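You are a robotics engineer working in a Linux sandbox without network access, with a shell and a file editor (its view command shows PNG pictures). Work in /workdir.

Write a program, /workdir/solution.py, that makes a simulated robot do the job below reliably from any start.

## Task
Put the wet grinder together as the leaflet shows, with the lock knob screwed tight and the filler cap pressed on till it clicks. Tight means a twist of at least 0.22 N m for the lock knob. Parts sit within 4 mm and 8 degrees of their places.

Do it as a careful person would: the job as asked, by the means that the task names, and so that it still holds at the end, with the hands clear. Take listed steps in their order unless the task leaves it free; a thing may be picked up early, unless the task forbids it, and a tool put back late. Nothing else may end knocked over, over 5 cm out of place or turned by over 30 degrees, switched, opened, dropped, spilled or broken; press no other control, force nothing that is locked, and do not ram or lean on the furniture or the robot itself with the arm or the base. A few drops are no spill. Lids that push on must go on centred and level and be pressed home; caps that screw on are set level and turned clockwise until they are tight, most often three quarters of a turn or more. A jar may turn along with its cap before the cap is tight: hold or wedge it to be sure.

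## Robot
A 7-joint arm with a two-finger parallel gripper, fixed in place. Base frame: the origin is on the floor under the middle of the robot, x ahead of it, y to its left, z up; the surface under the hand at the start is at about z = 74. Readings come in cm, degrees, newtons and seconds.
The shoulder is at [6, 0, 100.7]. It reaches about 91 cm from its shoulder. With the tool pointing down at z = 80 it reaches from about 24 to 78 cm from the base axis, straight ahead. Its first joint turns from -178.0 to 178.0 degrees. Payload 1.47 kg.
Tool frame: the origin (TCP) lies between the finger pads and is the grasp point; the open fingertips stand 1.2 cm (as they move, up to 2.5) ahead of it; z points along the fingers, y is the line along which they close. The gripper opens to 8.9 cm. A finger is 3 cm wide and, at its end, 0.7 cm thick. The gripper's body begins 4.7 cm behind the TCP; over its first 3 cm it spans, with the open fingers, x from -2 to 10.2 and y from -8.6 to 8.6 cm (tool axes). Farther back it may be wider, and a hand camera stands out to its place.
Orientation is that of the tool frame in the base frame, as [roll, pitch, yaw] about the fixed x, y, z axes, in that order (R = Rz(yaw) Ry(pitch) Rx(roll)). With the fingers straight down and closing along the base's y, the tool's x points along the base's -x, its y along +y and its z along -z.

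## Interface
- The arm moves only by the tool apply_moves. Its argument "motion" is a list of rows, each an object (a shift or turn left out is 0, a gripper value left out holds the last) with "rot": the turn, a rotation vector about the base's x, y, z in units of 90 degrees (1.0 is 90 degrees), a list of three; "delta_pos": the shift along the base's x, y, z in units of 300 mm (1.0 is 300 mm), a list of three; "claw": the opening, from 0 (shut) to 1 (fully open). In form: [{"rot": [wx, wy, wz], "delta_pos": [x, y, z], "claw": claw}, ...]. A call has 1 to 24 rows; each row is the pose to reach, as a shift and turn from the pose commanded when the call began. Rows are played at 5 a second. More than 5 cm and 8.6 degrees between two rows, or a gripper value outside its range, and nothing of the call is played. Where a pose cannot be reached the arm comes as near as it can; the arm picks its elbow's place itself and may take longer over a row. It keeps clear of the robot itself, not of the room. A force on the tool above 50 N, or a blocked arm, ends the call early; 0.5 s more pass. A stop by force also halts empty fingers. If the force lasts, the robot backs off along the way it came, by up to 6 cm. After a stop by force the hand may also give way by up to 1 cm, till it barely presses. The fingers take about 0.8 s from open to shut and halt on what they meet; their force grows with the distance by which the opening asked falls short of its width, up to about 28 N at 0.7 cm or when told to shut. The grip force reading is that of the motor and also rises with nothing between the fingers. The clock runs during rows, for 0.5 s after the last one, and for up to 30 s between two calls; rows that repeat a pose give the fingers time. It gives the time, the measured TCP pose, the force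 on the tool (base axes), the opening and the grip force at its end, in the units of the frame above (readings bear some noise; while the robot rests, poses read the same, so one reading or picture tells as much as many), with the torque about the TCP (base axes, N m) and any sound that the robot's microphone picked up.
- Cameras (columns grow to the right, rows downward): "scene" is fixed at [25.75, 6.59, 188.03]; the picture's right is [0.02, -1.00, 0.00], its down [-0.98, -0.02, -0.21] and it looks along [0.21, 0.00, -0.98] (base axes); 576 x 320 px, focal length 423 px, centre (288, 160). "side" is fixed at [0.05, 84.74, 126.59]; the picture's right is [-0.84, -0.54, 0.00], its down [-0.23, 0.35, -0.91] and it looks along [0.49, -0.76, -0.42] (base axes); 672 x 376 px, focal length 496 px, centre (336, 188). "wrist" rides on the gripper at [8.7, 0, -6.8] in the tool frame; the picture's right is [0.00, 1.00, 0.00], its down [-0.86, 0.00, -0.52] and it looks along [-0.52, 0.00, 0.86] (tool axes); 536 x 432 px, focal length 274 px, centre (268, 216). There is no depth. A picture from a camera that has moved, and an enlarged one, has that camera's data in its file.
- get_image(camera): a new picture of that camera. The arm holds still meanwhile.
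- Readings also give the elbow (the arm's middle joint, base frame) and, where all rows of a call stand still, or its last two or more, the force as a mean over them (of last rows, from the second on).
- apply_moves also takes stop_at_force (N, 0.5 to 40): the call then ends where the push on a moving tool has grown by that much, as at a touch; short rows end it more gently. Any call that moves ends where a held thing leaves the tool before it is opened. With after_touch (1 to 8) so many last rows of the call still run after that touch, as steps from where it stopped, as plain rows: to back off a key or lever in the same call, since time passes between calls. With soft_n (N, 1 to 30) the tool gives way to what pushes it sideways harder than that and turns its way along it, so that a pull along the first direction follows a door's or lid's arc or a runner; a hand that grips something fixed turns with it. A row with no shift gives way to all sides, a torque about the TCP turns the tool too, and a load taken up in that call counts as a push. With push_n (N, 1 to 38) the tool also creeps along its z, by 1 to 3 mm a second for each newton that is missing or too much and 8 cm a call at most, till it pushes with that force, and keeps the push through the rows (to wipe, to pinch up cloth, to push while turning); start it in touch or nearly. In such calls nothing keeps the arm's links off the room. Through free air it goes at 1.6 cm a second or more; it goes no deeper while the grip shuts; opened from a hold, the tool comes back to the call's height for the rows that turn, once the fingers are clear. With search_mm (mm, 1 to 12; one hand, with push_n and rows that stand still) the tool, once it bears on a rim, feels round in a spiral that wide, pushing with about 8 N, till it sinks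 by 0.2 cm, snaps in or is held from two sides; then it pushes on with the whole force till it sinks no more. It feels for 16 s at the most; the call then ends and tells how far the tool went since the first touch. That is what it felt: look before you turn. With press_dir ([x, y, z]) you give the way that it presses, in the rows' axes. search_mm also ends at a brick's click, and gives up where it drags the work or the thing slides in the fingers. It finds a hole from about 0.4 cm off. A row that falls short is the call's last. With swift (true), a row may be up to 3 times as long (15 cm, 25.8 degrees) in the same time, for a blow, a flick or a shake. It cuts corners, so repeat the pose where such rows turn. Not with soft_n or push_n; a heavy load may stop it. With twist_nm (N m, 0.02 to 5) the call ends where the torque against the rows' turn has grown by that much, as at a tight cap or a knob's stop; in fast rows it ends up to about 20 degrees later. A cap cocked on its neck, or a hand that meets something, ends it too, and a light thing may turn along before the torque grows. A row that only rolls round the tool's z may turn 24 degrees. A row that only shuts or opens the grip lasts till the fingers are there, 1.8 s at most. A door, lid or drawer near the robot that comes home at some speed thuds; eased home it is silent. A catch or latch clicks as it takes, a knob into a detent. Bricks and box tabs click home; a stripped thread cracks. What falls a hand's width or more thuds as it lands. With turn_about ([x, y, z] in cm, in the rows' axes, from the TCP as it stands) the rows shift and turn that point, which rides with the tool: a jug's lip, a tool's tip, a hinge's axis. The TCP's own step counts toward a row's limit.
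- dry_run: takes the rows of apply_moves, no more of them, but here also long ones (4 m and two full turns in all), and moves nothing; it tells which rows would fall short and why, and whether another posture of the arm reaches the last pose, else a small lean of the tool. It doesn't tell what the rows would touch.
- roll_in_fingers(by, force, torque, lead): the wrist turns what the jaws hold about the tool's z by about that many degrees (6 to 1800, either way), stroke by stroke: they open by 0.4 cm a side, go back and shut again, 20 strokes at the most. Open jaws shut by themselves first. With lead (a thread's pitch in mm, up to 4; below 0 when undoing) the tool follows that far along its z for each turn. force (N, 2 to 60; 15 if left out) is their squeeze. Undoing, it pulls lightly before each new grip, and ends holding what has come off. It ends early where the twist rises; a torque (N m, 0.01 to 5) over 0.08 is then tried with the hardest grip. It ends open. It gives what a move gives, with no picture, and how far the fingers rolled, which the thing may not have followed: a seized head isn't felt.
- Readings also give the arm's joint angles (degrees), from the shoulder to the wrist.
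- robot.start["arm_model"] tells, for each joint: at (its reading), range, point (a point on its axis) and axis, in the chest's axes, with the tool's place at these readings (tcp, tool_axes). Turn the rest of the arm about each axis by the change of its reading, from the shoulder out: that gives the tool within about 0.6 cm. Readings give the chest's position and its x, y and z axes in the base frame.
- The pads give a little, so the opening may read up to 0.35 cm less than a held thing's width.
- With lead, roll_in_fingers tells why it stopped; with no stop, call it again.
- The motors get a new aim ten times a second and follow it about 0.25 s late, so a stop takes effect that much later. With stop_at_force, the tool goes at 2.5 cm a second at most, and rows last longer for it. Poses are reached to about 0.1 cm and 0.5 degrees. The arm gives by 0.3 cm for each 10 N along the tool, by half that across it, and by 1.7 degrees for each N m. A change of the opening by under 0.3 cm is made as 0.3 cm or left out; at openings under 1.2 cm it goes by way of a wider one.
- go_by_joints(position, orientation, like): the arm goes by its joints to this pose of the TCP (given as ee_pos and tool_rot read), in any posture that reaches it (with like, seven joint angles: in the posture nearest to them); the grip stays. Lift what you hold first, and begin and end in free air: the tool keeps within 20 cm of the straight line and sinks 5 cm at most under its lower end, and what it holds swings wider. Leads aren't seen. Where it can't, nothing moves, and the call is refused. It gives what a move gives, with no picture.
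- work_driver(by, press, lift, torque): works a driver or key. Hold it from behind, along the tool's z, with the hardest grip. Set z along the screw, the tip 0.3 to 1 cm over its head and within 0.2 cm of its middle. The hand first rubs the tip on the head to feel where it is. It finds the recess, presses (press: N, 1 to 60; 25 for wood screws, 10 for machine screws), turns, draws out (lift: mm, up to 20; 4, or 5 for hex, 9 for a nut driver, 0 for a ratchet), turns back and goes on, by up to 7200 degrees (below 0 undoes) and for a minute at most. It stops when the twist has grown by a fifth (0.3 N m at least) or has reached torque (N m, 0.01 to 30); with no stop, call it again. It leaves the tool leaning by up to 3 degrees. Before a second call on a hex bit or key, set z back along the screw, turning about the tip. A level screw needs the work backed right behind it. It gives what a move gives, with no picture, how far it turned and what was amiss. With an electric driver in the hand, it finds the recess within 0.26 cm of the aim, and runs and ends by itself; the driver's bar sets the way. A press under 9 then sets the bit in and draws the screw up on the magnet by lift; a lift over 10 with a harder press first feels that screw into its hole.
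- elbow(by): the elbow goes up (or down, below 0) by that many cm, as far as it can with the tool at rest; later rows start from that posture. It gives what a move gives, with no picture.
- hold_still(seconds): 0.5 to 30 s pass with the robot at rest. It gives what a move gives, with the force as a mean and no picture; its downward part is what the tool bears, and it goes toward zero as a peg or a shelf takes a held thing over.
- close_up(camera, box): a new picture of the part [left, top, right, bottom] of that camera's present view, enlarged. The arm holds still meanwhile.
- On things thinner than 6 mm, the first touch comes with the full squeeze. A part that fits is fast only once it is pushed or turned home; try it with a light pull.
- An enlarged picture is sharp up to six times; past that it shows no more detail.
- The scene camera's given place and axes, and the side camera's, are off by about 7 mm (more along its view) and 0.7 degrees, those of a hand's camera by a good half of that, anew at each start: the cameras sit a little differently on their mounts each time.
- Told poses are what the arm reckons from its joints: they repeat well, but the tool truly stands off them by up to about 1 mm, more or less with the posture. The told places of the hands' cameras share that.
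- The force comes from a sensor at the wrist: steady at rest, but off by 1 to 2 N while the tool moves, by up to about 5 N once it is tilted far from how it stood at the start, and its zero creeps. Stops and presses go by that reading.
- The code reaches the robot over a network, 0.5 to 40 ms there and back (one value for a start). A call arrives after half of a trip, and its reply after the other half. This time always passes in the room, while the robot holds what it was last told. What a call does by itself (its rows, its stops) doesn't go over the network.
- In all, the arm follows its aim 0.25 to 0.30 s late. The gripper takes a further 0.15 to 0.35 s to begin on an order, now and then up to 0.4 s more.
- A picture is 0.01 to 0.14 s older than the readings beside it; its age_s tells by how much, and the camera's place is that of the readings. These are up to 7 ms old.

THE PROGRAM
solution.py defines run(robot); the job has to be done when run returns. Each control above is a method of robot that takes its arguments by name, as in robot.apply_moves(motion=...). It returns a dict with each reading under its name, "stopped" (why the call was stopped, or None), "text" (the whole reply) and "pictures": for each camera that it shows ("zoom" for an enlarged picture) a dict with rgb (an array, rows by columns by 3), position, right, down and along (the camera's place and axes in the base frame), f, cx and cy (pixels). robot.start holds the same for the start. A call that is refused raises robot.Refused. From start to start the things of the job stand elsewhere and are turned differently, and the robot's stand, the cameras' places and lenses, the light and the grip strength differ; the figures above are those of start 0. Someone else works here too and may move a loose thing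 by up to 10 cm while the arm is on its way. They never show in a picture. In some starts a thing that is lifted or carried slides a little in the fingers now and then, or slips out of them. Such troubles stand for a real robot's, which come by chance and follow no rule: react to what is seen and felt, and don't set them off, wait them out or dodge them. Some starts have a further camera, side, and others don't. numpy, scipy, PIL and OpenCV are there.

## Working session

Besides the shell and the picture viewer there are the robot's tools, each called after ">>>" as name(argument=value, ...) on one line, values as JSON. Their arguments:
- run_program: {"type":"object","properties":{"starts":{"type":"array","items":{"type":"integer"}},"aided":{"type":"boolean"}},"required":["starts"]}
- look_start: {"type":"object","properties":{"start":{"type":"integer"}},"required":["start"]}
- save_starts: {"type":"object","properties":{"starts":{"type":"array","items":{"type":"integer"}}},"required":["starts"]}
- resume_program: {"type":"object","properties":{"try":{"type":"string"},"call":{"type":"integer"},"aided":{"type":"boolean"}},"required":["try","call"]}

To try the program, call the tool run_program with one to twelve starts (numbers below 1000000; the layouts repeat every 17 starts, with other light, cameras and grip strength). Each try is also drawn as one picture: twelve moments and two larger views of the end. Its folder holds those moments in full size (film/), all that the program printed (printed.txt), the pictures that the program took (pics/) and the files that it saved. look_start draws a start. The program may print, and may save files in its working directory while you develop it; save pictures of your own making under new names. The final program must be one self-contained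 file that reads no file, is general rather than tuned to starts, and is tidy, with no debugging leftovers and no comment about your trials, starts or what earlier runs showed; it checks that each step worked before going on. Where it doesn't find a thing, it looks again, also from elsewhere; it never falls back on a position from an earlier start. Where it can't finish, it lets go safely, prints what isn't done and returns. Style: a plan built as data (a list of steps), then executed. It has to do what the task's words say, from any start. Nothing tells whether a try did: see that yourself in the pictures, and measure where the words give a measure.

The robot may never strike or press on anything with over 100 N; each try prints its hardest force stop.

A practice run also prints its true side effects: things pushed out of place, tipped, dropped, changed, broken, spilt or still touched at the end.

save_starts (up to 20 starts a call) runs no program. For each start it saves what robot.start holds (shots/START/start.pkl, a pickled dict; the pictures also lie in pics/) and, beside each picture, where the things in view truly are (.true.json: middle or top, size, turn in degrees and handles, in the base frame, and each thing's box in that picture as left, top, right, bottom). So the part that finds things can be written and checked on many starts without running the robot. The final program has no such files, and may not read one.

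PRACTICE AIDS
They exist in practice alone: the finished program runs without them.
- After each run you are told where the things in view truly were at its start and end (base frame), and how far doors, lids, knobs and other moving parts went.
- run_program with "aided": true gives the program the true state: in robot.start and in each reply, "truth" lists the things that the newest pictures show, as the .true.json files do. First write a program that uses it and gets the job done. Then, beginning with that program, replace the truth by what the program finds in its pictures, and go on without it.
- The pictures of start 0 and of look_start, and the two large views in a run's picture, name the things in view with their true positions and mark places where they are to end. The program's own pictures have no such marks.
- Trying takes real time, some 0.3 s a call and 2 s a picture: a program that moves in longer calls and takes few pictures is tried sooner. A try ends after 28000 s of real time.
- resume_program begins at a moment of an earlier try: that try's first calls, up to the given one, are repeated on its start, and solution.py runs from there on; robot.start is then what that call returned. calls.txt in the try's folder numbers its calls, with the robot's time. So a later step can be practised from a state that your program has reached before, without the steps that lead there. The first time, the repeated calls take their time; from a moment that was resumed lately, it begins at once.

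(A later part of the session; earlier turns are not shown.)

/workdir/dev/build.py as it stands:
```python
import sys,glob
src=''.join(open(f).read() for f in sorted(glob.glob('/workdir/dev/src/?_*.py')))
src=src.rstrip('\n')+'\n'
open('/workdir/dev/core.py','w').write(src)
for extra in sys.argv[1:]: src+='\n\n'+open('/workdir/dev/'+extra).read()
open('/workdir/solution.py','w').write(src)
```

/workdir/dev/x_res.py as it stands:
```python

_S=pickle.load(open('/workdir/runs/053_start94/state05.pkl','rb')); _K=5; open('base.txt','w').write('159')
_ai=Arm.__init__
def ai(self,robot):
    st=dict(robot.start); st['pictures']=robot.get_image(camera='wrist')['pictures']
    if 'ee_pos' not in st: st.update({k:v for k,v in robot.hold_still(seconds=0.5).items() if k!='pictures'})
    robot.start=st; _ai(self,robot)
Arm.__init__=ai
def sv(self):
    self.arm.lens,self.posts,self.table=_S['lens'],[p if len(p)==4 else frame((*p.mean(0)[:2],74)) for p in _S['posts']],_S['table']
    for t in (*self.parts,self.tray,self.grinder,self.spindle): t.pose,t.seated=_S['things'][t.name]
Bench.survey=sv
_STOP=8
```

>>> run_program(starts=[120,121,122,123,124,125,126,127,128,129,130,131])

```text
start 120: the program ran to its end; ended at 912 s after 507 calls; force stops 0; side effects: none; picture: runs/058_start120/film.png
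truly, at the start (base frame, cm): wet grinder middle [45.0, 17.9, 85.6], turned -86.0 degrees; drive ring middle [55.1, -4.4, 75.0], turned -88.0 degrees; grinder drum middle [34.5, 42.5, 79.4], turned -90.0 degrees; nylon washer middle [55.5, -15.9, 75.4], turned -88.0 degrees; roller holder middle [46.2, -6.2, 77.3], turned -88.0 degrees; roller stone middle [31.1, -5.6, 78.2], turned -88.0 degrees; batter wiper middle [38.1, -5.7, 77.7], turned -178.0 degrees; roller stone middle [31.4, -14.9, 78.2], turned -88.0 degrees; batter wiper middle [38.4, -13.7, 77.7], turned -178.0 degrees; pressure plate middle [47.0, -15.4, 75.2], turned -88.0 degrees; steel spring middle [54.8, -10.7, 75.3], turned -88.0 degrees; drum lid middle [59.9, 45.3, 77.9], turned -85.0 degrees; lock knob middle [62.6, -4.7, 75.5], turned -88.0 degrees; filler cap middle [62.6, -14.2, 75.1], turned -88.0 degrees; teal tray middle [46.3, -10.2, 76.7], turned -88.0 degrees; leaflet middle [79.9, -12.5, 87.3], turned -92.0 degrees
truly, at the end (base frame, cm): wet grinder middle [45.0, 17.9, 85.6], turned -85.0 degrees; grinder drum middle [40.1, 17.5, 88.1], turned -116.0 degrees; roller holder middle [40.1, 17.5, 89.4], turned -85.0 degrees; roller stone middle [40.6, 12.5, 88.3], turned -83.0 degrees; batter wiper middle [46.0, 18.1, 88.1], turned -85.0 degrees; roller stone middle [39.5, 22.6, 88.3], turned 97.0 degrees; batter wiper middle [34.1, 17.0, 88.1], turned 95.0 degrees; pressure plate middle [40.1, 17.5, 93.2], turned -42.0 degrees; steel spring middle [40.1, 17.5, 94.9], turned -68.0 degrees; drum lid middle [40.1, 17.6, 96.6], turned -99.0 degrees; lock knob middle [40.1, 17.5, 97.0], turned -107.0 degrees; filler cap middle [40.1, 17.6, 100.1], turned 64.0 degrees
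place drum: it slipped out of the fingers
place spring: it is not where it was

start 121: the program ran to its end; ended at 890 s after 541 calls; force stops 0; side effects: none; picture: runs/058_start121/film.png
truly, at the start (base frame, cm): wet grinder middle [36.6, -33.9, 85.6], turned -137.0 degrees; drive ring middle [31.8, -58.0, 75.0], turned -135.0 degrees; grinder drum middle [50.9, -12.0, 79.4], turned -135.0 degrees; nylon washer middle [23.7, -66.1, 75.4], turned -135.0 degrees; roller holder middle [24.4, -52.7, 77.3], turned -135.0 degrees; roller stone middle [14.6, -41.3, 78.2], turned -135.0 degrees; batter wiper middle [19.3, -46.5, 77.7], turned 135.0 degrees; roller stone middle [8.0, -47.9, 78.2], turned -135.0 degrees; batter wiper middle [13.6, -52.1, 77.7], turned 135.0 degrees; pressure plate middle [18.2, -59.5, 75.2], turned -135.0 degrees; steel spring middle [27.0, -62.1, 75.3], turned -135.0 degrees; drum lid middle [71.0, -28.5, 77.9], turned -138.0 degrees; lock knob middle [36.8, -63.6, 75.5], turned -135.0 degrees; filler cap middle [29.8, -70.2, 75.1], turned -135.0 degrees
truly, at the end (base frame, cm): wet grinder middle [36.6, -33.9, 85.6], turned -137.0 degrees; grinder drum middle [33.2, -30.4, 88.1], turned -156.0 degrees; roller holder middle [33.2, -30.3, 89.4], turned -137.0 degrees; roller stone middle [36.8, -26.8, 88.3], turned 46.0 degrees; batter wiper middle [37.4, -34.7, 88.1], turned -137.0 degrees; roller stone middle [29.6, -33.9, 88.3], turned -134.0 degrees; batter wiper middle [29.1, -26.0, 88.1], turned 43.0 degrees; pressure plate middle [33.2, -30.3, 93.2], turned -107.0 degrees; drum lid middle [33.3, -30.4, 96.6], turned -161.0 degrees; lock knob middle [33.2, -30.3, 97.0], turned -156.0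 degrees; filler cap middle [33.3, -30.4, 100.1], turned -44.0 degrees

start 122: the program ran to its end; ended at 936 s after 535 calls; force stops 0; side effects: none; picture: runs/058_start122/film.png
truly, at the start (base frame, cm): wet grinder middle [25.7, 48.7, 85.6], turned -46.0 degrees; drive ring middle [47.4, 42.4, 75.0], turned -45.0 degrees; grinder drum middle [2.5, 61.4, 79.4], turned -41.0 degrees; nylon washer middle [55.5, 34.3, 75.4], turned -45.0 degrees; roller holder middle [42.1, 35.0, 77.3], turned -45.0 degrees; roller stone middle [30.7, 25.2, 78.2], turned -45.0 degrees; batter wiper middle [35.9, 29.9, 77.7], turned -135.0 degrees; roller stone middle [37.2, 18.6, 78.2], turned -45.0 degrees; batter wiper middle [41.5, 24.2, 77.7], turned -135.0 degrees; pressure plate middle [48.9, 28.8, 75.2], turned -45.0 degrees; steel spring middle [51.5, 37.6, 75.3], turned -45.0 degrees; drum lid middle [18.7, 80.3, 77.9], turned -42.0 degrees; lock knob middle [53.0, 47.4, 75.5], turned -45.0 degrees; filler cap middle [59.5, 40.4, 75.1], turned -45.0 degrees; teal tray middle [44.9, 32.2, 76.7], turned -45.0 degrees
truly, at the end (base frame, cm): wet grinder middle [25.7, 48.7, 85.6], turned -46.0 degrees; grinder drum middle [22.2, 45.3, 88.1], turned -76.0 degrees; roller holder middle [22.1, 45.3, 89.4], turned -45.0 degrees; roller stone middle [25.8, 41.8, 88.3], turned -43.0 degrees; batter wiper middle [26.4, 49.5, 88.1], turned -45.0 degrees; roller stone middle [18.5, 48.8, 88.3], turned 136.0 degrees; batter wiper middle [17.9, 41.1, 88.1], turned 135.0 degrees; pressure plate middle [22.1, 45.3, 93.2], turned -15.0 degrees; drum lid middle [22.1, 45.4, 96.6], turned -58.0 degrees; lock knob middle [22.1, 45.3, 97.0], turned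 169.0 degrees; filler cap middle [22.1, 45.4, 100.1], turned 132.0 degrees
place drum: it is not where it was

start 123: the program ran to its end; ended at 935 s after 545 calls; force stops 0; side effects: none; picture: runs/058_start123/film.png
truly, at the start (base frame, cm): wet grinder middle [39.0, 39.6, 85.6], turned -48.0 degrees; drive ring middle [62.1, 34.4, 75.0], turned -44.0 degrees; grinder drum middle [16.6, 53.5, 79.4], turned -46.0 degrees; nylon washer middle [70.4, 26.4, 75.4], turned -44.0 degrees; roller holder middle [56.9, 26.9, 77.3], turned -44.0 degrees; roller stone middle [45.7, 16.9, 78.2], turned -44.0 degrees; batter wiper middle [50.8, 21.6, 77.7], turned -134.0 degrees; roller stone middle [52.4, 10.4, 78.2], turned -44.0 degrees; batter wiper middle [56.6, 16.1, 77.7], turned -134.0 degrees; pressure plate middle [63.9, 20.8, 75.2], turned -44.0 degrees; steel spring middle [66.3, 29.6, 75.3], turned -44.0 degrees; drum lid middle [35.9, 72.4, 77.9], turned -49.0 degrees; lock knob middle [67.7, 39.4, 75.5], turned -44.0 degrees; filler cap middle [74.3, 32.6, 75.1], turned -44.0 degrees; teal tray middle [59.8, 24.1, 76.7], turned -44.0 degrees
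truly, at the end (base frame, cm): wet grinder middle [39.0, 39.6, 85.6], turned -48.0 degrees; grinder drum middle [35.4, 36.3, 88.1], turned -70.0 degrees; roller holder middle [35.3, 36.4, 89.4], turned -49.0 degrees; roller stone middle [38.8, 32.6, 88.3], turned -46.0 degrees; batter wiper middle [39.9, 40.2, 88.1], turned -49.0 degrees; roller stone middle [31.9, 40.1, 88.3], turned 134.0 degrees; batter wiper middle [30.8, 32.4, 88.1], turned 131.0 degrees; pressure plate middle [35.3, 36.4, 93.2], turned -16.0 degrees; drum lid middle [35.4, 36.4, 96.6], turned -61.0 degrees; filler cap middle [35.4, 36.4, 100.1], turned 40.0 degrees

start 124: the program ran to its end; ended at 883 s after 507 calls; force stops 0; side effects: none; picture: runs/058_start124/film.png
truly, at the start (base frame, cm): wet grinder middle [36.3, 34.4, 85.6], turned -45.0 degrees; drive ring middle [62.5, 28.1, 75.0], turned -45.0 degrees; grinder drum middle [15.6, 47.4, 79.4], turned -45.0 degrees; nylon washer middle [70.6, 20.0, 75.4], turned -45.0 degrees; roller holder middle [57.1, 20.7, 77.3], turned -45.0 degrees; roller stone middle [45.7, 11.0, 78.2], turned -45.0 degrees; batter wiper middle [50.9, 15.7, 77.7], turned -135.0 degrees; roller stone middle [52.2, 4.4, 78.2], turned -45.0 degrees; batter wiper middle [56.5, 10.0, 77.7], turned -135.0 degrees; pressure plate middle [64.0, 14.6, 75.2], turned -45.0 degrees; steel spring middle [66.5, 23.3, 75.3], turned -45.0 degrees; drum lid middle [31.1, 67.8, 77.9], turned -56.0 degrees; lock knob middle [68.2, 33.1, 75.5], turned -45.0 degrees; filler cap middle [74.6, 26.1, 75.1], turned -45.0 degrees
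truly, at the end (base frame, cm): wet grinder middle [36.3, 34.4, 85.6], turned -45.0 degrees; drive ring middle [32.8, 31.0, 82.1], turned -50.0 degrees; grinder drum middle [32.9, 30.9, 88.1], turned -72.0 degrees; nylon washer middle [32.8, 31.0, 91.3], turned -16.0 degrees; roller holder middle [32.8, 30.9, 89.4], turned -45.0 degrees; roller stone middle [36.5, 27.5, 88.3], turned -43.0 degrees; batter wiper middle [37.1, 35.2, 88.1], turned -45.0 degrees; roller stone middle [29.1, 34.4, 88.3], turned 138.0 degrees; batter wiper middle [28.6, 26.7, 88.1], turned 135.0 degrees; pressure plate middle [32.8, 30.9, 93.2], turned -21.0 degrees; steel spring middle [32.8, 31.0, 94.9], turned -20.0 degrees; drum lid middle [32.9, 31.1, 96.6], turned -71.0 degrees; filler cap middle [32.9, 31.1, 100.1], turned 47.0 degrees
place lid: it is not where it was

start 125: the program ran to its end; ended at 872 s after 496 calls; force stops 0; side effects: none; picture: runs/058_start125/film.png
truly, at the start (base frame, cm): wet grinder middle [37.0, 33.5, 85.6], turned -40.0 degrees; drive ring middle [62.4, 27.0, 75.0], turned -45.0 degrees; grinder drum middle [13.5, 49.5, 79.4], turned -49.0 degrees; nylon washer middle [70.6, 19.0, 75.4], turned -45.0 degrees; roller holder middle [57.2, 19.6, 77.3], turned -45.0 degrees; roller stone middle [45.9, 9.7, 78.2], turned -45.0 degrees; batter wiper middle [51.0, 14.4, 77.7], turned -135.0 degrees; roller stone middle [52.5, 3.1, 78.2], turned -45.0 degrees; batter wiper middle [56.7, 8.8, 77.7], turned -135.0 degrees; pressure plate middle [64.1, 13.5, 75.2], turned -45.0 degrees; steel spring middle [66.6, 22.3, 75.3], turned -45.0 degrees; drum lid middle [32.6, 69.3, 77.9], turned -43.0 degrees; lock knob middle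 [68.0, 32.0, 75.5], turned -45.0 degrees; filler cap middle [74.6, 25.1, 75.1], turned -45.0 degrees
truly, at the end (base frame, cm): wet grinder middle [37.0, 33.5, 85.6], turned -40.0 degrees; drive ring middle [33.8, 29.8, 82.1], turned -140.0 degrees; grinder drum middle [33.9, 29.7, 88.1], turned -101.0 degrees; roller holder middle [33.9, 29.7, 89.4], turned -41.0 degrees; roller stone middle [29.9, 32.9, 88.3], turned 142.0 degrees; batter wiper middle [37.8, 34.2, 88.1], turned -41.0 degrees; roller stone middle [37.8, 26.5, 88.3], turned -38.0 degrees; batter wiper middle [29.9, 25.2, 88.1], turned 139.0 degrees; pressure plate middle [33.9, 29.7, 93.2], turned -17.0 degrees; steel spring middle [33.8, 29.7, 94.9], turned -27.0 degrees; drum lid middle [33.9, 29.7, 96.6], turned -65.0 degrees; lock knob middle [33.8, 29.7, 97.0], turned -67.0 degrees; filler cap middle [33.9, 29.7, 100.1], turned 42.0 degrees

start 126: the program ran to its end; ended at 882 s after 504 calls; force stops 0; side effects: none; picture: runs/058_start126/film.png
truly, at the start (base frame, cm): wet grinder middle [52.1, 11.5, 85.6], turned -87.0 degrees; drive ring middle [64.0, -9.8, 75.0], turned -91.0 degrees; grinder drum middle [45.3, 40.8, 79.4], turned -89.0 degrees; nylon washer middle [63.8, -21.3, 75.4], turned -91.0 degrees; roller holder middle [54.9, -11.1, 77.3], turned -91.0 degrees; roller stone middle [40.0, -9.7, 78.2], turned -91.0 degrees; batter wiper middle [47.0, -10.2, 77.7], turned 179.0 degrees; roller stone middle [39.8, -19.0, 78.2], turned -91.0 degrees; batter wiper middle [46.8, -18.2, 77.7], turned 179.0 degrees; pressure plate middle [55.3, -20.3, 75.2], turned -91.0 degrees; steel spring middle [63.4, -16.1, 75.3], turned -91.0 degrees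; drum lid middle [70.3, 41.2, 77.9], turned -76.0 degrees; lock knob middle [71.5, -10.4, 75.5], turned -91.0 degrees; filler cap middle [71.0, -19.9, 75.1], turned -91.0 degrees; teal tray middle [54.9, -15.1, 76.7], turned -91.0 degrees
truly, at the end (base frame, cm): wet grinder middle [52.1, 11.5, 85.6], turned -87.0 degrees; drive ring middle [47.2, 11.3, 82.1], turned -83.0 degrees; grinder drum middle [47.1, 11.2, 88.1], turned -129.0 degrees; roller holder middle [47.1, 11.3, 89.4], turned -86.0 degrees; roller stone middle [47.6, 6.2, 88.3], turned -85.0 degrees; batter wiper middle [53.1, 11.6, 88.1], turned -86.0 degrees; roller stone middle [46.7, 16.3, 88.3], turned 95.0 degrees; batter wiper middle [41.1, 10.9, 88.1], turned 94.0 degrees; pressure plate middle [47.1, 11.2, 93.2], turned -55.0 degrees; steel spring middle [47.0, 11.2, 94.9], turned -54.0 degrees; drum lid middle [47.1, 11.2, 96.6], turned -91.0 degrees; lock knob middle [47.1, 11.2, 97.0], turned -107.0 degrees; filler cap middle [47.1, 11.2, 100.1], turned 74.0 degrees

start 127: the program ran to its end; ended at 880 s after 508 calls; force stops 0; side effects: none; picture: runs/058_start127/film.png
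truly, at the start (base frame, cm): wet grinder middle [32.6, 41.1, 85.6], turned -41.0 degrees; drive ring middle [56.0, 35.6, 75.0], turned -48.0 degrees; grinder drum middle [9.0, 54.2, 79.4], turned -38.0 degrees; nylon washer middle [63.6, 27.0, 75.4], turned -48.0 degrees; roller holder middle [50.3, 28.5, 77.3], turned -48.0 degrees; roller stone middle [38.3, 19.3, 78.2], turned -48.0 degrees; batter wiper middle [43.8, 23.7, 77.7], turned -138.0 degrees; roller stone middle [44.5, 12.4, 78.2], turned -48.0 degrees; batter wiper middle [49.1, 17.7, 77.7], turned -138.0 degrees; pressure plate middle [56.8, 21.9, 75.2], turned -48.0 degrees; steel spring middle [59.8, 30.5, 75.3], turned -48.0 degrees; drum lid middle [25.0, 75.0, 77.9], turned -51.0 degrees; lock knob middle [61.9, 40.2, 75.5], turned -48.0 degrees; filler cap middle [68.0, 32.9, 75.1], turned -48.0 degrees; teal tray middle [52.9, 25.5, 76.7], turned -48.0 degrees
truly, at the end (base frame, cm): wet grinder middle [32.6, 41.1, 85.6], turned -41.0 degrees; grinder drum middle [29.4, 37.4, 88.1], turned -48.0 degrees; roller holder middle [29.4, 37.4, 89.4], turned -42.0 degrees; roller stone middle [25.4, 40.8, 88.3], turned 141.0 degrees; batter wiper middle [33.4, 41.9, 88.1], turned -42.0 degrees; roller stone middle [33.3, 34.1, 88.3], turned -40.0 degrees; batter wiper middle [25.4, 32.9, 88.1], turned 138.0 degrees; pressure plate middle [29.3, 37.4, 93.2], turned -11.0 degrees; drum lid middle [29.3, 37.5, 96.6], turned -69.0 degrees; lock knob middle [29.4, 37.4, 97.0], turned -62.0 degrees; filler cap middle [29.3, 37.5, 100.1], turned 108.0 degrees

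start 128: the program ran to its end; ended at 866 s after 500 calls; force stops 0; side effects: none; picture: runs/058_start128/film.png
truly, at the start (base frame, cm): wet grinder middle [53.2, 6.3, 85.6], turned -89.0 degrees; drive ring middle [63.5, -13.9, 75.0], turned -91.0 degrees; grinder drum middle [44.5, 32.0, 79.4], turned -91.0 degrees; nylon washer middle [63.4, -25.4, 75.4], turned -91.0 degrees; roller holder middle [54.5, -15.3, 77.3], turned -91.0 degrees; roller stone middle [39.5, -14.0, 78.2], turned -91.0 degrees; batter wiper middle [46.5, -14.4, 77.7], turned 179.0 degrees; roller stone middle [39.4, -23.3, 78.2], turned -91.0 degrees; batter wiper middle [46.4, -22.4, 77.7], turned 179.0 degrees; pressure plate middle [54.9, -24.5, 75.2], turned -91.0 degrees; steel spring middle [62.9, -20.2, 75.3], turned -91.0 degrees; drum lid middle [69.0, 31.7, 77.9], turned -82.0 degrees; lock knob middle [71.0, -14.5, 75.5], turned -91.0 degrees; filler cap middle [70.6, -24.0, 75.1], turned -91.0 degrees; teal tray middle [54.4, -19.3, 76.7], turned -91.0 degrees
truly, at the end (base frame, cm): wet grinder middle [53.2, 6.3, 85.6], turned -89.0 degrees; grinder drum middle [48.2, 6.2, 88.1], turned -136.0 degrees; nylon washer middle [48.3, 6.2, 91.3], turned -61.0 degrees; roller holder middle [48.3, 6.2, 89.4], turned -88.0 degrees; roller stone middle [48.6, 1.2, 88.3], turned -86.0 degrees; batter wiper middle [54.3, 6.5, 88.1], turned -88.0 degrees; roller stone middle [48.0, 11.3, 88.3], turned 94.0 degrees; batter wiper middle [42.3, 6.1, 88.1], turned 92.0 degrees; pressure plate middle [48.2, 6.2, 93.2], turned -61.0 degrees; steel spring middle [48.2, 6.2, 94.9], turned -62.0 degrees; drum lid middle [48.3, 6.3, 96.6], turned -97.0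 degrees; filler cap middle [48.3, 6.3, 100.1], turned 72.0 degrees

start 129: the program ran to its end; ended at 1193 s after 347 calls; force stops 0; side effects: none; picture: runs/058_start129/film.png
truly, at the start (base frame, cm): wet grinder middle [39.2, -29.9, 85.6], turned -135.0 degrees; drive ring middle [31.8, -50.9, 75.0], turned -135.0 degrees; grinder drum middle [51.5, -5.4, 79.4], turned -132.0 degrees; nylon washer middle [23.7, -59.0, 75.4], turned -135.0 degrees; roller holder middle [24.4, -45.6, 77.3], turned -135.0 degrees; roller stone middle [14.6, -34.2, 78.2], turned -135.0 degrees; batter wiper middle [19.3, -39.4, 77.7], turned 135.0 degrees; roller stone middle [8.0, -40.8, 78.2], turned -135.0 degrees; batter wiper middle [13.6, -45.1, 77.7], turned 135.0 degrees; pressure plate middle [18.2, -52.5, 75.2], turned -135.0 degrees; steel spring middle [27.0, -55.0, 75.3], turned -135.0 degrees; drum lid middle [70.4, -22.4, 77.9], turned -144.0 degrees; lock knob middle [36.8, -56.6, 75.5], turned -135.0 degrees; filler cap middle [29.8, -63.1, 75.1], turned -135.0 degrees; teal tray middle [21.6, -48.4, 76.7], turned -135.0 degrees
truly, at the end (base frame, cm): wet grinder middle [39.2, -29.9, 85.6], turned -135.0 degrees; grinder drum middle [35.8, -26.4, 88.1], turned -166.0 degrees; roller holder middle [35.7, -26.4, 89.4], turned -133.0 degrees; roller stone middle [32.2, -30.2, 88.3], turned -132.0 degrees; batter wiper middle [19.3, -39.4, 77.7], turned 135.0 degrees; roller stone middle [4.9, -43.0, 77.9], turned -135.0 degrees; batter wiper middle [13.6, -45.1, 77.7], turned 135.0 degrees; pressure plate middle [18.2, -52.5, 75.2], turned -135.0 degrees; steel spring middle [27.0, -55.0, 75.3], turned -135.0 degrees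; drum lid middle [70.4, -22.4, 77.9], turned -144.0 degrees; lock knob middle [36.8, -56.6, 75.5], turned -135.0 degrees; filler cap middle [29.8, -63.1, 75.1], turned -135.0 degrees
place second stone: it slipped out of the fingers
place second stone: not found: second stone
place second stone: it is not where it was
place second stone: not found: second stone
place second stone: not found: second stone
Giving up: could not place the second stone.  Not done: place second stone, place first wiper, place second wiper, place pressure plate, place spring, place lock knob, tighten lock knob, place lid, place filler cap, press filler cap

start 130: the program ran to its end; ended at 1480 s after 555 calls; force stops 0; side effects: none; picture: runs/058_start130/film.png
truly, at the start (base frame, cm): wet grinder middle [48.4, -29.8, 85.6], turned -134.0 degrees; drive ring middle [37.8, -51.6, 75.0], turned -136.0 degrees; grinder drum middle [58.0, -5.0, 79.4], turned -135.0 degrees; nylon washer middle [29.5, -59.6, 75.4], turned -136.0 degrees; roller holder middle [30.5, -46.2, 77.3], turned -136.0 degrees; roller stone middle [20.9, -34.6, 78.2], turned -136.0 degrees; batter wiper middle [25.5, -39.9, 77.7], turned 134.0 degrees; roller stone middle [14.2, -41.1, 78.2], turned -136.0 degrees; batter wiper middle [19.7, -45.5, 77.7], turned 134.0 degrees; pressure plate middle [24.2, -52.9, 75.2], turned -136.0 degrees; steel spring middle [32.9, -55.7, 75.3], turned -136.0 degrees; drum lid middle [78.9, -21.3, 77.9], turned -125.0 degrees; lock knob middle [42.6, -57.4, 75.5], turned -136.0 degrees; filler cap middle [35.6, -63.8, 75.1], turned -136.0 degrees; teal tray middle [27.6, -49.0, 76.7], turned -136.0 degrees
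truly, at the end (base frame, cm): wet grinder middle [48.4, -29.8, 85.6], turned -134.0 degrees; drive ring middle [44.9, -26.3, 82.1], turned -13.0 degrees; grinder drum middle [44.9, -26.4, 88.1], turned -177.0 degrees; nylon washer middle [44.9, -26.4, 91.3], turned -105.0 degrees; roller holder middle [44.9, -26.3, 89.4], turned -135.0 degrees; roller stone middle [41.4, -30.0, 88.3], turned -132.0 degrees; batter wiper middle [49.1, -30.5, 88.1], turned -135.0 degrees; roller stone middle [48.3, -22.6, 88.3], turned 48.0 degrees; batter wiper middle [40.6, -22.1, 88.1], turned 45.0 degrees; pressure plate middle [44.9, -26.4, 93.2], turned -104.0 degrees; steel spring middle [44.9, -26.3, 94.9], turned -105.0 degrees; drum lid middle [78.9, -21.3, 77.9], turned -125.0 degrees; lock knob middle [44.9, -26.3, 97.0], turned -165.0 degrees; filler cap middle [35.6, -63.8, 75.1], turned -136.0 degrees
place lid: not found: lid
place lid: not found: lid
place lid: not found: lid
place lid: not found: lid
place lid: not found: lid
Giving up: could not place the lid.  Not done: place lid, place filler cap, press filler cap

start 131: the program ran to its end; ended at 2038 s after 468 calls; force stops 0; side effects: none; picture: runs/058_start131/film.png
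truly, at the start (base frame, cm): wet grinder middle [51.2, 10.8, 85.6], turned -86.0 degrees; drive ring middle [59.9, -9.1, 75.0], turned -88.0 degrees; grinder drum middle [40.2, 39.6, 79.4], turned -87.0 degrees; nylon washer middle [60.2, -20.6, 75.4], turned -88.0 degrees; roller holder middle [50.9, -10.9, 77.3], turned -88.0 degrees; roller stone middle [35.9, -10.2, 78.2], turned -88.0 degrees; batter wiper middle [42.9, -10.3, 77.7], turned -178.0 degrees; roller stone middle [36.1, -19.5, 78.2], turned -88.0 degrees; batter wiper middle [43.1, -18.3, 77.7], turned -178.0 degrees; pressure plate middle [51.7, -20.1, 75.2], turned -88.0 degrees; steel spring middle [59.5, -15.4, 75.3], turned -88.0 degrees; drum lid middle [64.4, 40.3, 77.9], turned -87.0 degrees; lock knob middle [67.4, -9.4, 75.5], turned -88.0 degrees; filler cap middle [67.3, -18.9, 75.1], turned -88.0 degrees; teal tray middle [51.0, -14.9, 76.7], turned -88.0 degrees
truly, at the end (base frame, cm): wet grinder middle [51.2, 10.8, 85.6], turned -86.0 degrees; drive ring middle [46.4, 10.4, 82.1], turned 42.0 degrees; grinder drum middle [46.3, 10.4, 88.1], turned -128.0 degrees; nylon washer middle [46.3, 10.5, 91.3], turned -55.0 degrees; roller holder middle [46.3, 10.5, 89.4], turned -84.0 degrees; roller stone middle [46.9, 5.4, 88.3], turned -84.0 degrees; batter wiper middle [42.9, -10.3, 77.7], turned -178.0 degrees; roller stone middle [36.4, -18.4, 77.5], turned -73.0 degrees; batter wiper middle [43.1, -18.3, 77.7], turned -178.0 degrees; pressure plate middle [51.7, -20.1, 75.2], turned -88.0 degrees; steel spring middle [59.5, -15.4, 75.3], turned -88.0 degrees; drum lid middle [64.4, 40.3, 77.9], turned -87.0 degrees; lock knob middle [67.4, -9.4, 75.5], turned -88.0 degrees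; filler cap middle [67.3, -18.9, 75.1], turned -88.0 degrees
place drive ring: it slipped out of the fingers
place drum: it is not where it was
place second stone: it slipped out of the fingers
place second stone: not found: second stone
place second stone: not found: second stone
place second stone: not found: second stone
place second stone: it could not be measured
Giving up: could not place the second stone.  Not done: place second stone, place first wiper, place second wiper, place pressure plate, place spring, place lock knob, tighten lock knob, place lid, place filler cap, press filler cap
```

```bash
cd /workdir/runs; for s in 129 130 131; do echo == $s; ls 058_start$s; ls 058_start$s/pics | grep png | wc -l; ls 058_start$s/pics | grep png | tail -3; done; cat /workdir/dev/t9.py; cat /workdir/dev/ld.py; cat /workdir/dev/resume.py; cat /workdir/dev/dbg.py
```

```text
== 129
calls.txt
film
film.png
pics
printed.txt
solution.py
120
391_zoom.png
394_zoom.png
396_zoom.png
== 130
calls.txt
film
film.png
pics
printed.txt
solution.py
154
607_zoom.png
610_zoom.png
611_zoom.png
== 131
calls.txt
film
film.png
pics
printed.txt
solution.py
183
522_zoom.png
524_wrist.png
526_zoom.png
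from ld import *
l=[]
for a in sys.argv[3:]:
    r,i=a.rsplit('/',1); i=int(i); F=fits(r); v=V(r,i); f=[x for x in F if i in x[1] and len(x[1])<3 and x[0]!='?']
    f=sorted(f,key=lambda x:-x[3][1])[:1]
    l.append(overlay(v,[(getattr(core,x[0]),x[3][0],(0,255,0)) for x in f],int(sys.argv[2]),a+' '+' '.join('%s %.2f'%(x[0][:5],x[3][1]) for x in f)))
sheet(l,int(sys.argv[1]))
import sys,glob,pickle,os
sys.path.insert(0,'/workdir/dev')
from core import *
import core
np.set_printoptions(precision=2, suppress=True, linewidth=220)
def rundir(r):
    a,_,b=str(r).partition(':'); return glob.glob('/workdir/runs/%03d_start%s'%(int(a),b or '*'))[0]
def V(r,i):
    d,m,t,o=pickle.load(open(rundir(r)+'/v%03d.pkl'%i,'rb')); d['rgb']=cv2.imdecode(d['jpg'],1); v=View(d,m,t,o); v.id=i; return v
def fits(r):
    f=open(rundir(r)+'/fits.pkl','rb'); L=[]
    while True:
        try: L.append(pickle.load(f))
        except EOFError: return L
def overlay(v,items,W=300,text=''):
    im=v.rgb[:,:,::-1].astype(np.uint8).copy(); s=W/im.shape[1]; im=cv2.resize(im,(W,int(W*432/536)),interpolation=cv2.INTER_AREA); sc=np.array(im.shape[1::-1])/v.size
    for kind,pose,col in items:
        o=v.outline(kind,pose); P=mapped(pose,o[:,:3])
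        for u,w in ((v.project(P)+.5)*sc-.5)[v.shows(P)]: cv2.circle(im,(int(u*16),int(w*16)),14,col,-1,cv2.LINE_AA,4)
    cv2.putText(im,text,(3,14),0,0.45,(0,255,255),1); return im
def sheet(l,n=6,out='/workdir/dev/m1.png'):
    while len(l)%n: l.append(np.zeros_like(l[0]))
    cv2.imwrite(out,np.vstack([np.hstack(l[i:i+n]) for i in range(0,len(l),n)]))
def show(p): return '%s y%.1f t%.1f'%(p[:3,3],yaw_of(p),np.degrees(np.arccos(min(1,abs(p[2,2])))))
class FakeRobot:
    def __init__(s,start=0): s.start=pickle.load(open('/workdir/shots/%d/start.pkl'%start,'rb'))
def fitter(r,k):
    S=pickle.load(open(rundir(r)+'/state%02d.pkl'%k,'rb')); f=Fitter(FakeRobot()); b=f.bench
    b.arm.lens,b.posts,b.table=S['lens'],S['posts'],S['table']
    for t in (*b.parts,b.tray,b.grinder,b.spindle): t.pose,t.seated=S['things'][t.name]
    return f
import sys,glob,re,subprocess
r,k=sys.argv[1],int(sys.argv[2]); a,_,b=r.partition(':'); d=glob.glob('/workdir/runs/%03d_start%s'%(int(a),b or '*'))[0]
n=int(re.search(r'STEP %d .* robot calls (\d+)'%k,open(d+'/log.txt').read()).group(1))
import os
base=int(open(d+'/base.txt').read()) if os.path.exists(d+'/base.txt') else 0
n+=base
open('/workdir/dev/x_res.py','w').write("""
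_S=pickle.load(open('%s/state%02d.pkl','rb')); _K=%d; open('base.txt','w').write('%d')
_ai=Arm.__init__
def ai(self,robot):
    st=dict(robot.start); st['pictures']=robot.get_image(camera='wrist')['pictures']
    if 'ee_pos' not in st: st.update({k:v for k,v in robot.hold_still(seconds=0.5).items() if k!='pictures'})
    robot.start=st; _ai(self,robot)
Arm.__init__=ai
def sv(self):
    self.arm.lens,self.posts,self.table=_S['lens'],[p if len(p)==4 else frame((*p.mean(0)[:2],74)) for p in _S['posts']],_S['table']
    for t in (*self.parts,self.tray,self.grinder,self.spindle): t.pose,t.seated=_S['things'][t.name]
Bench.survey=sv
_STOP=%s
"""%(d,k,k,n,os.environ.get("STOP",99)))
subprocess.run(['python','/workdir/dev/build.py','dbg.py','x_res.py']+sys.argv[3:])
print(d[9:],n, open(d+'/calls.txt').read().count('\n'))
import pickle, time, traceback
np.set_printoptions(precision=2, suppress=True, linewidth=220)
LOG=open('log.txt','w',buffering=1); COUNT=[0]; TRUTH={}
def log(*a): print(*a,file=LOG)
_vinit=View.__init__
def _init(self,picture,mount,tool=None,opening=0.0):
    _vinit(self,picture,mount,tool,opening); COUNT[0]+=1; self.id=COUNT[0]
    d={k:v for k,v in picture.items() if k!='rgb'}; d['jpg']=cv2.imencode('.jpg',picture['rgb'],[1,95])[1]
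    pickle.dump((d,mount,tool,opening),open('v%03d.pkl'%self.id,'wb'))
View.__init__=_init
NAMES={id(v):k for k,v in list(globals().items()) if isinstance(v,Kind)}
_lk=likeness
def likeness(view,kind,pose,coloured=False):
    r=_lk(view,kind,pose,coloured); LK[0]=r; return r
LK=[0]
FITS=open('fits.pkl','wb')
def show(p): return '%s y%.1f t%.1f'%(p[:3,3],yaw_of(p),np.degrees(np.arccos(min(1,abs(p[2,2])))))
_fit=fit
def fit(views,kind,pose,*a,**k):
    r=_fit(views,kind,pose,*a,**k); n=NAMES.get(id(kind),'?')
    log('   fit',n,[v.id for v in views],show(r[0]),'d',(r[0]-pose)[:3,3],'q%.2f'%r[1])
    pickle.dump((n,[v.id for v in views],pose,r),FITS); FITS.flush()
    return r
_call=Arm.call; NCALL=[0]
def call(self,control,aim=None,**k):
    NCALL[0]+=1
    try: return _call(self,control,aim,**k)
    finally:
        r=self.state; extra=[l for l in r['text'].split('\n') if not l.startswith(('time_s','ee_pos','tool_rot','force:','moment','width','grasp_f','joint','elbow','chest'))]
        log('  ',r['time_s'],control[:5],len(k.get('motion',[])),{a:b for a,b in k.items() if a not in('motion','like','position','orientation')} or '',r['ee_pos'],r['tool_rot'],'F',r['force'],'M',r['moment'],'w',r['width'],r['grasp_force'],'J',np.round(r['joint angles']).astype(int)[[2,4,6]],' '.join(extra)[:200])
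Arm.call=call
def traced(cls,name):
    f=getattr(cls,name)
    def g(self,*a,**k):
        log('>',name,*[getattr(x,'part',None) or getattr(x,'name','') for x in a if isinstance(x,(Step,Thing))],'calls',NCALL[0],'views',COUNT[0])
        h0=self.bench.held if name=='check_hold' else None
        try: r=f(self,*a,**k)
        except Trouble as e: log('!',name,e,'lk %.2f'%LK[0]); raise
        if name=='sits': log('  SEEN',r,'lk %.2f'%LK[0])
        if name=='choose': log('  chose',round(r[0],2),yaw_of(r[1]).round(),r[2],yaw_of(r[3]).round())
        if name=='check_hold' and self.bench.held is not h0: log('  SLIDE',self.bench.load.name,(self.bench.held-h0)[:3,3],turn_between(h0,self.bench.held))
        if name=='pick':
            b=self.bench
            log('  HELD',b.load.name,name,b.held[:3,3],'seen-held',None if self.as_seen is None else ((self.as_seen-b.held)[:3,3],turn_between(b.held,self.as_seen)))
        if name=='see_held' and r is not None and len(a)>1: log('  SLIDE',self.bench.load.name,(r-a[0])[:3,3],turn_between(a[0],r))
        if name=='calibrate': log('  mount',self.arm.lens[:3,3],self.spindle.place)
        return r
    setattr(cls,name,g)
_carry=Fitter.carry_out
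def carry_out(self,step):
    b=self.bench; k=PLAN.index(step)-1
    if k<0: return _carry(self,step)
    if k<globals().get('_K',0): return
    if k>globals().get('_STOP',99): raise Trouble('stop')
    pickle.dump(dict(things={n:(t.pose,t.seated) for n,t in {**self.things,'tray':b.tray,'grinder':b.grinder}.items()},lens=b.arm.lens,posts=b.posts,table=b.table,extra=getattr(self,'squeeze',None)),open('state%02d.pkl'%k,'wb'))
    log('STEP',k,step.action,step.part,'robot calls',RC[0])
    return _carry(self,step)
Fitter.carry_out=carry_out
RC=[0]
class Counting:
    def __init__(s,r): s._r=r
    def __getattr__(s,n):
        f=getattr(s._r,n)
        if n in('start','Refused'): return f
        def g(**k): RC[0]+=1; return f(**k)
        return g
for n in 'recover transfer choose pick check_hold sight lift straighten lower align tighten press release sits'.split(): traced(Fitter,n)
for n in 'survey calibrate locate find'.split(): traced(Bench,n)
_run=run
def run(robot):
    try: _run(Counting(robot))
    except Exception: traceback.print_exc(file=LOG); print(traceback.format_exc()[-400:])
```

View /workdir/runs/058_start129/film.png

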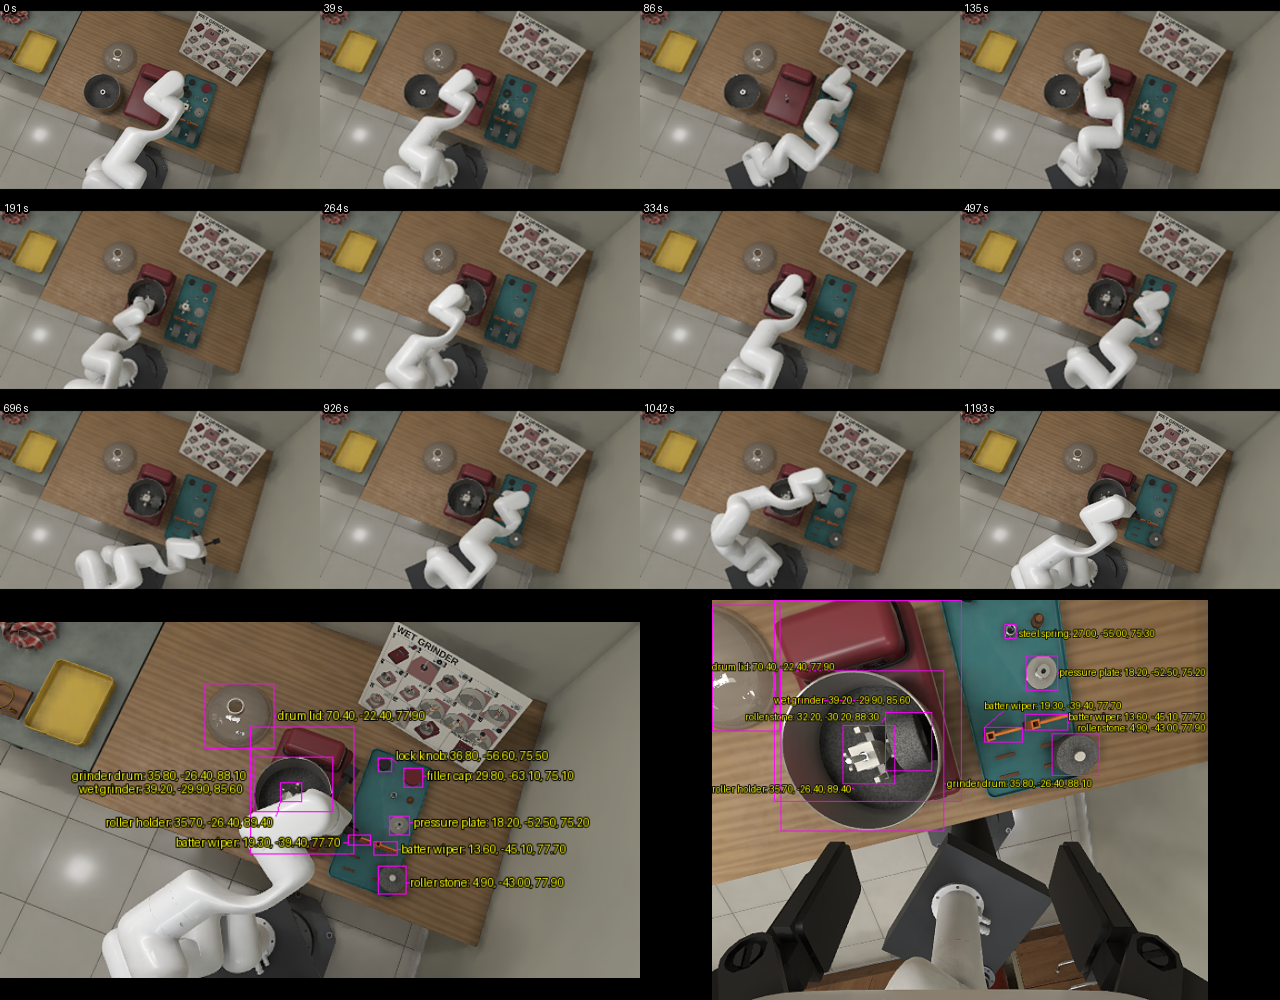

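View /workdir/runs/058_start131/film.png

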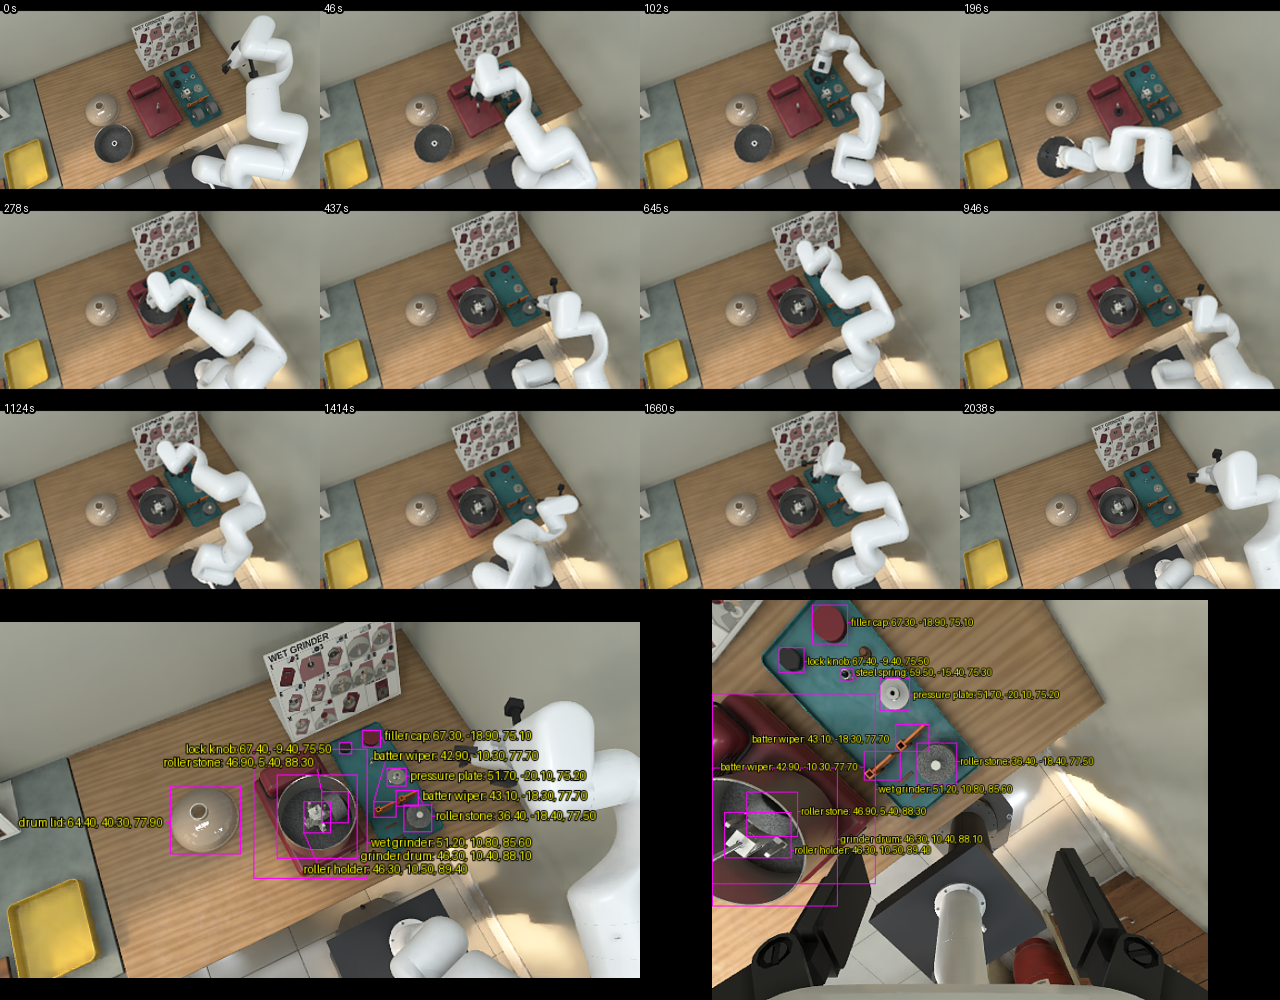

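```bash
cd /workdir/runs; grep -n -i "thud\|left the tool" 058_start129/calls.txt 058_start131/calls.txt | head; sed -n 1,5p 058_start129/calls.txt; ls 058_start130/pics | grep png | tail -70 | tr '\n' ' '; cat 058_start130/pics/$(ls 058_start130/pics | grep json | tail -1)
```

```text
1 0.0 s get_image
2 4.2 s go_by_joints
3 6.2 s apply_moves
4 6.2 s close_up
5 7.8 s apply_moves
355_zoom.png 360_zoom.png 362_zoom.png 371_zoom.png 375_wrist.png 376_zoom.png 379_zoom.png 386_zoom.png 390_zoom.png 392_zoom.png 400_zoom.png 404_wrist.png 405_zoom.png 409_zoom.png 415_zoom.png 420_zoom.png 422_zoom.png 431_zoom.png 433_zoom.png 488_zoom.png 491_wrist.png 492_zoom.png 494_zoom.png 496_zoom.png 498_zoom.png 500_zoom.png 503_zoom.png 505_zoom.png 508_zoom.png 509_zoom.png 516_wrist.png 517_zoom.png 519_zoom.png 521_zoom.png 523_zoom.png 526_zoom.png 528_zoom.png 530_zoom.png 534_zoom.png 535_zoom.png 542_wrist.png 543_zoom.png 545_zoom.png 547_zoom.png 549_zoom.png 552_zoom.png 554_zoom.png 556_zoom.png 560_zoom.png 561_zoom.png 567_wrist.png 568_zoom.png 570_zoom.png 572_zoom.png 575_zoom.png 577_zoom.png 579_zoom.png 581_zoom.png 585_zoom.png 586_zoom.png 592_wrist.png 593_zoom.png 595_zoom.png 598_zoom.png 600_zoom.png 602_zoom.png 604_zoom.png 607_zoom.png 610_zoom.png 611_zoom.png {"position": [10.92, -49.56, 121.25], "right": [-0.9946, -0.1032, -0.0031], "down": [-0.1032, 0.993, 0.057], "along": [-0.0028, 0.057, -0.9984], "f": 273.5, "cx": 268.0, "cy": 216.0, "age_s": 0.044}
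```

```bash
cd /workdir/runs/058_start130/pics; python - <<'E'
import cv2,numpy as np
ims=[cv2.resize(cv2.imread(f),(400,322)) for f in ['491_wrist.png','492_zoom.png','494_zoom.png','496_zoom.png','498_zoom.png','500_zoom.png']]
cv2.imwrite('/workdir/dev/m1.png',np.vstack([np.hstack(ims[:3]),np.hstack(ims[3:])]))
E
ls | grep png | head -8
```

```text
000_scene.png
000_side.png
000_wrist.png
001_scene.png
005_zoom.png
007_zoom.png
010_zoom.png
012_zoom.png
```

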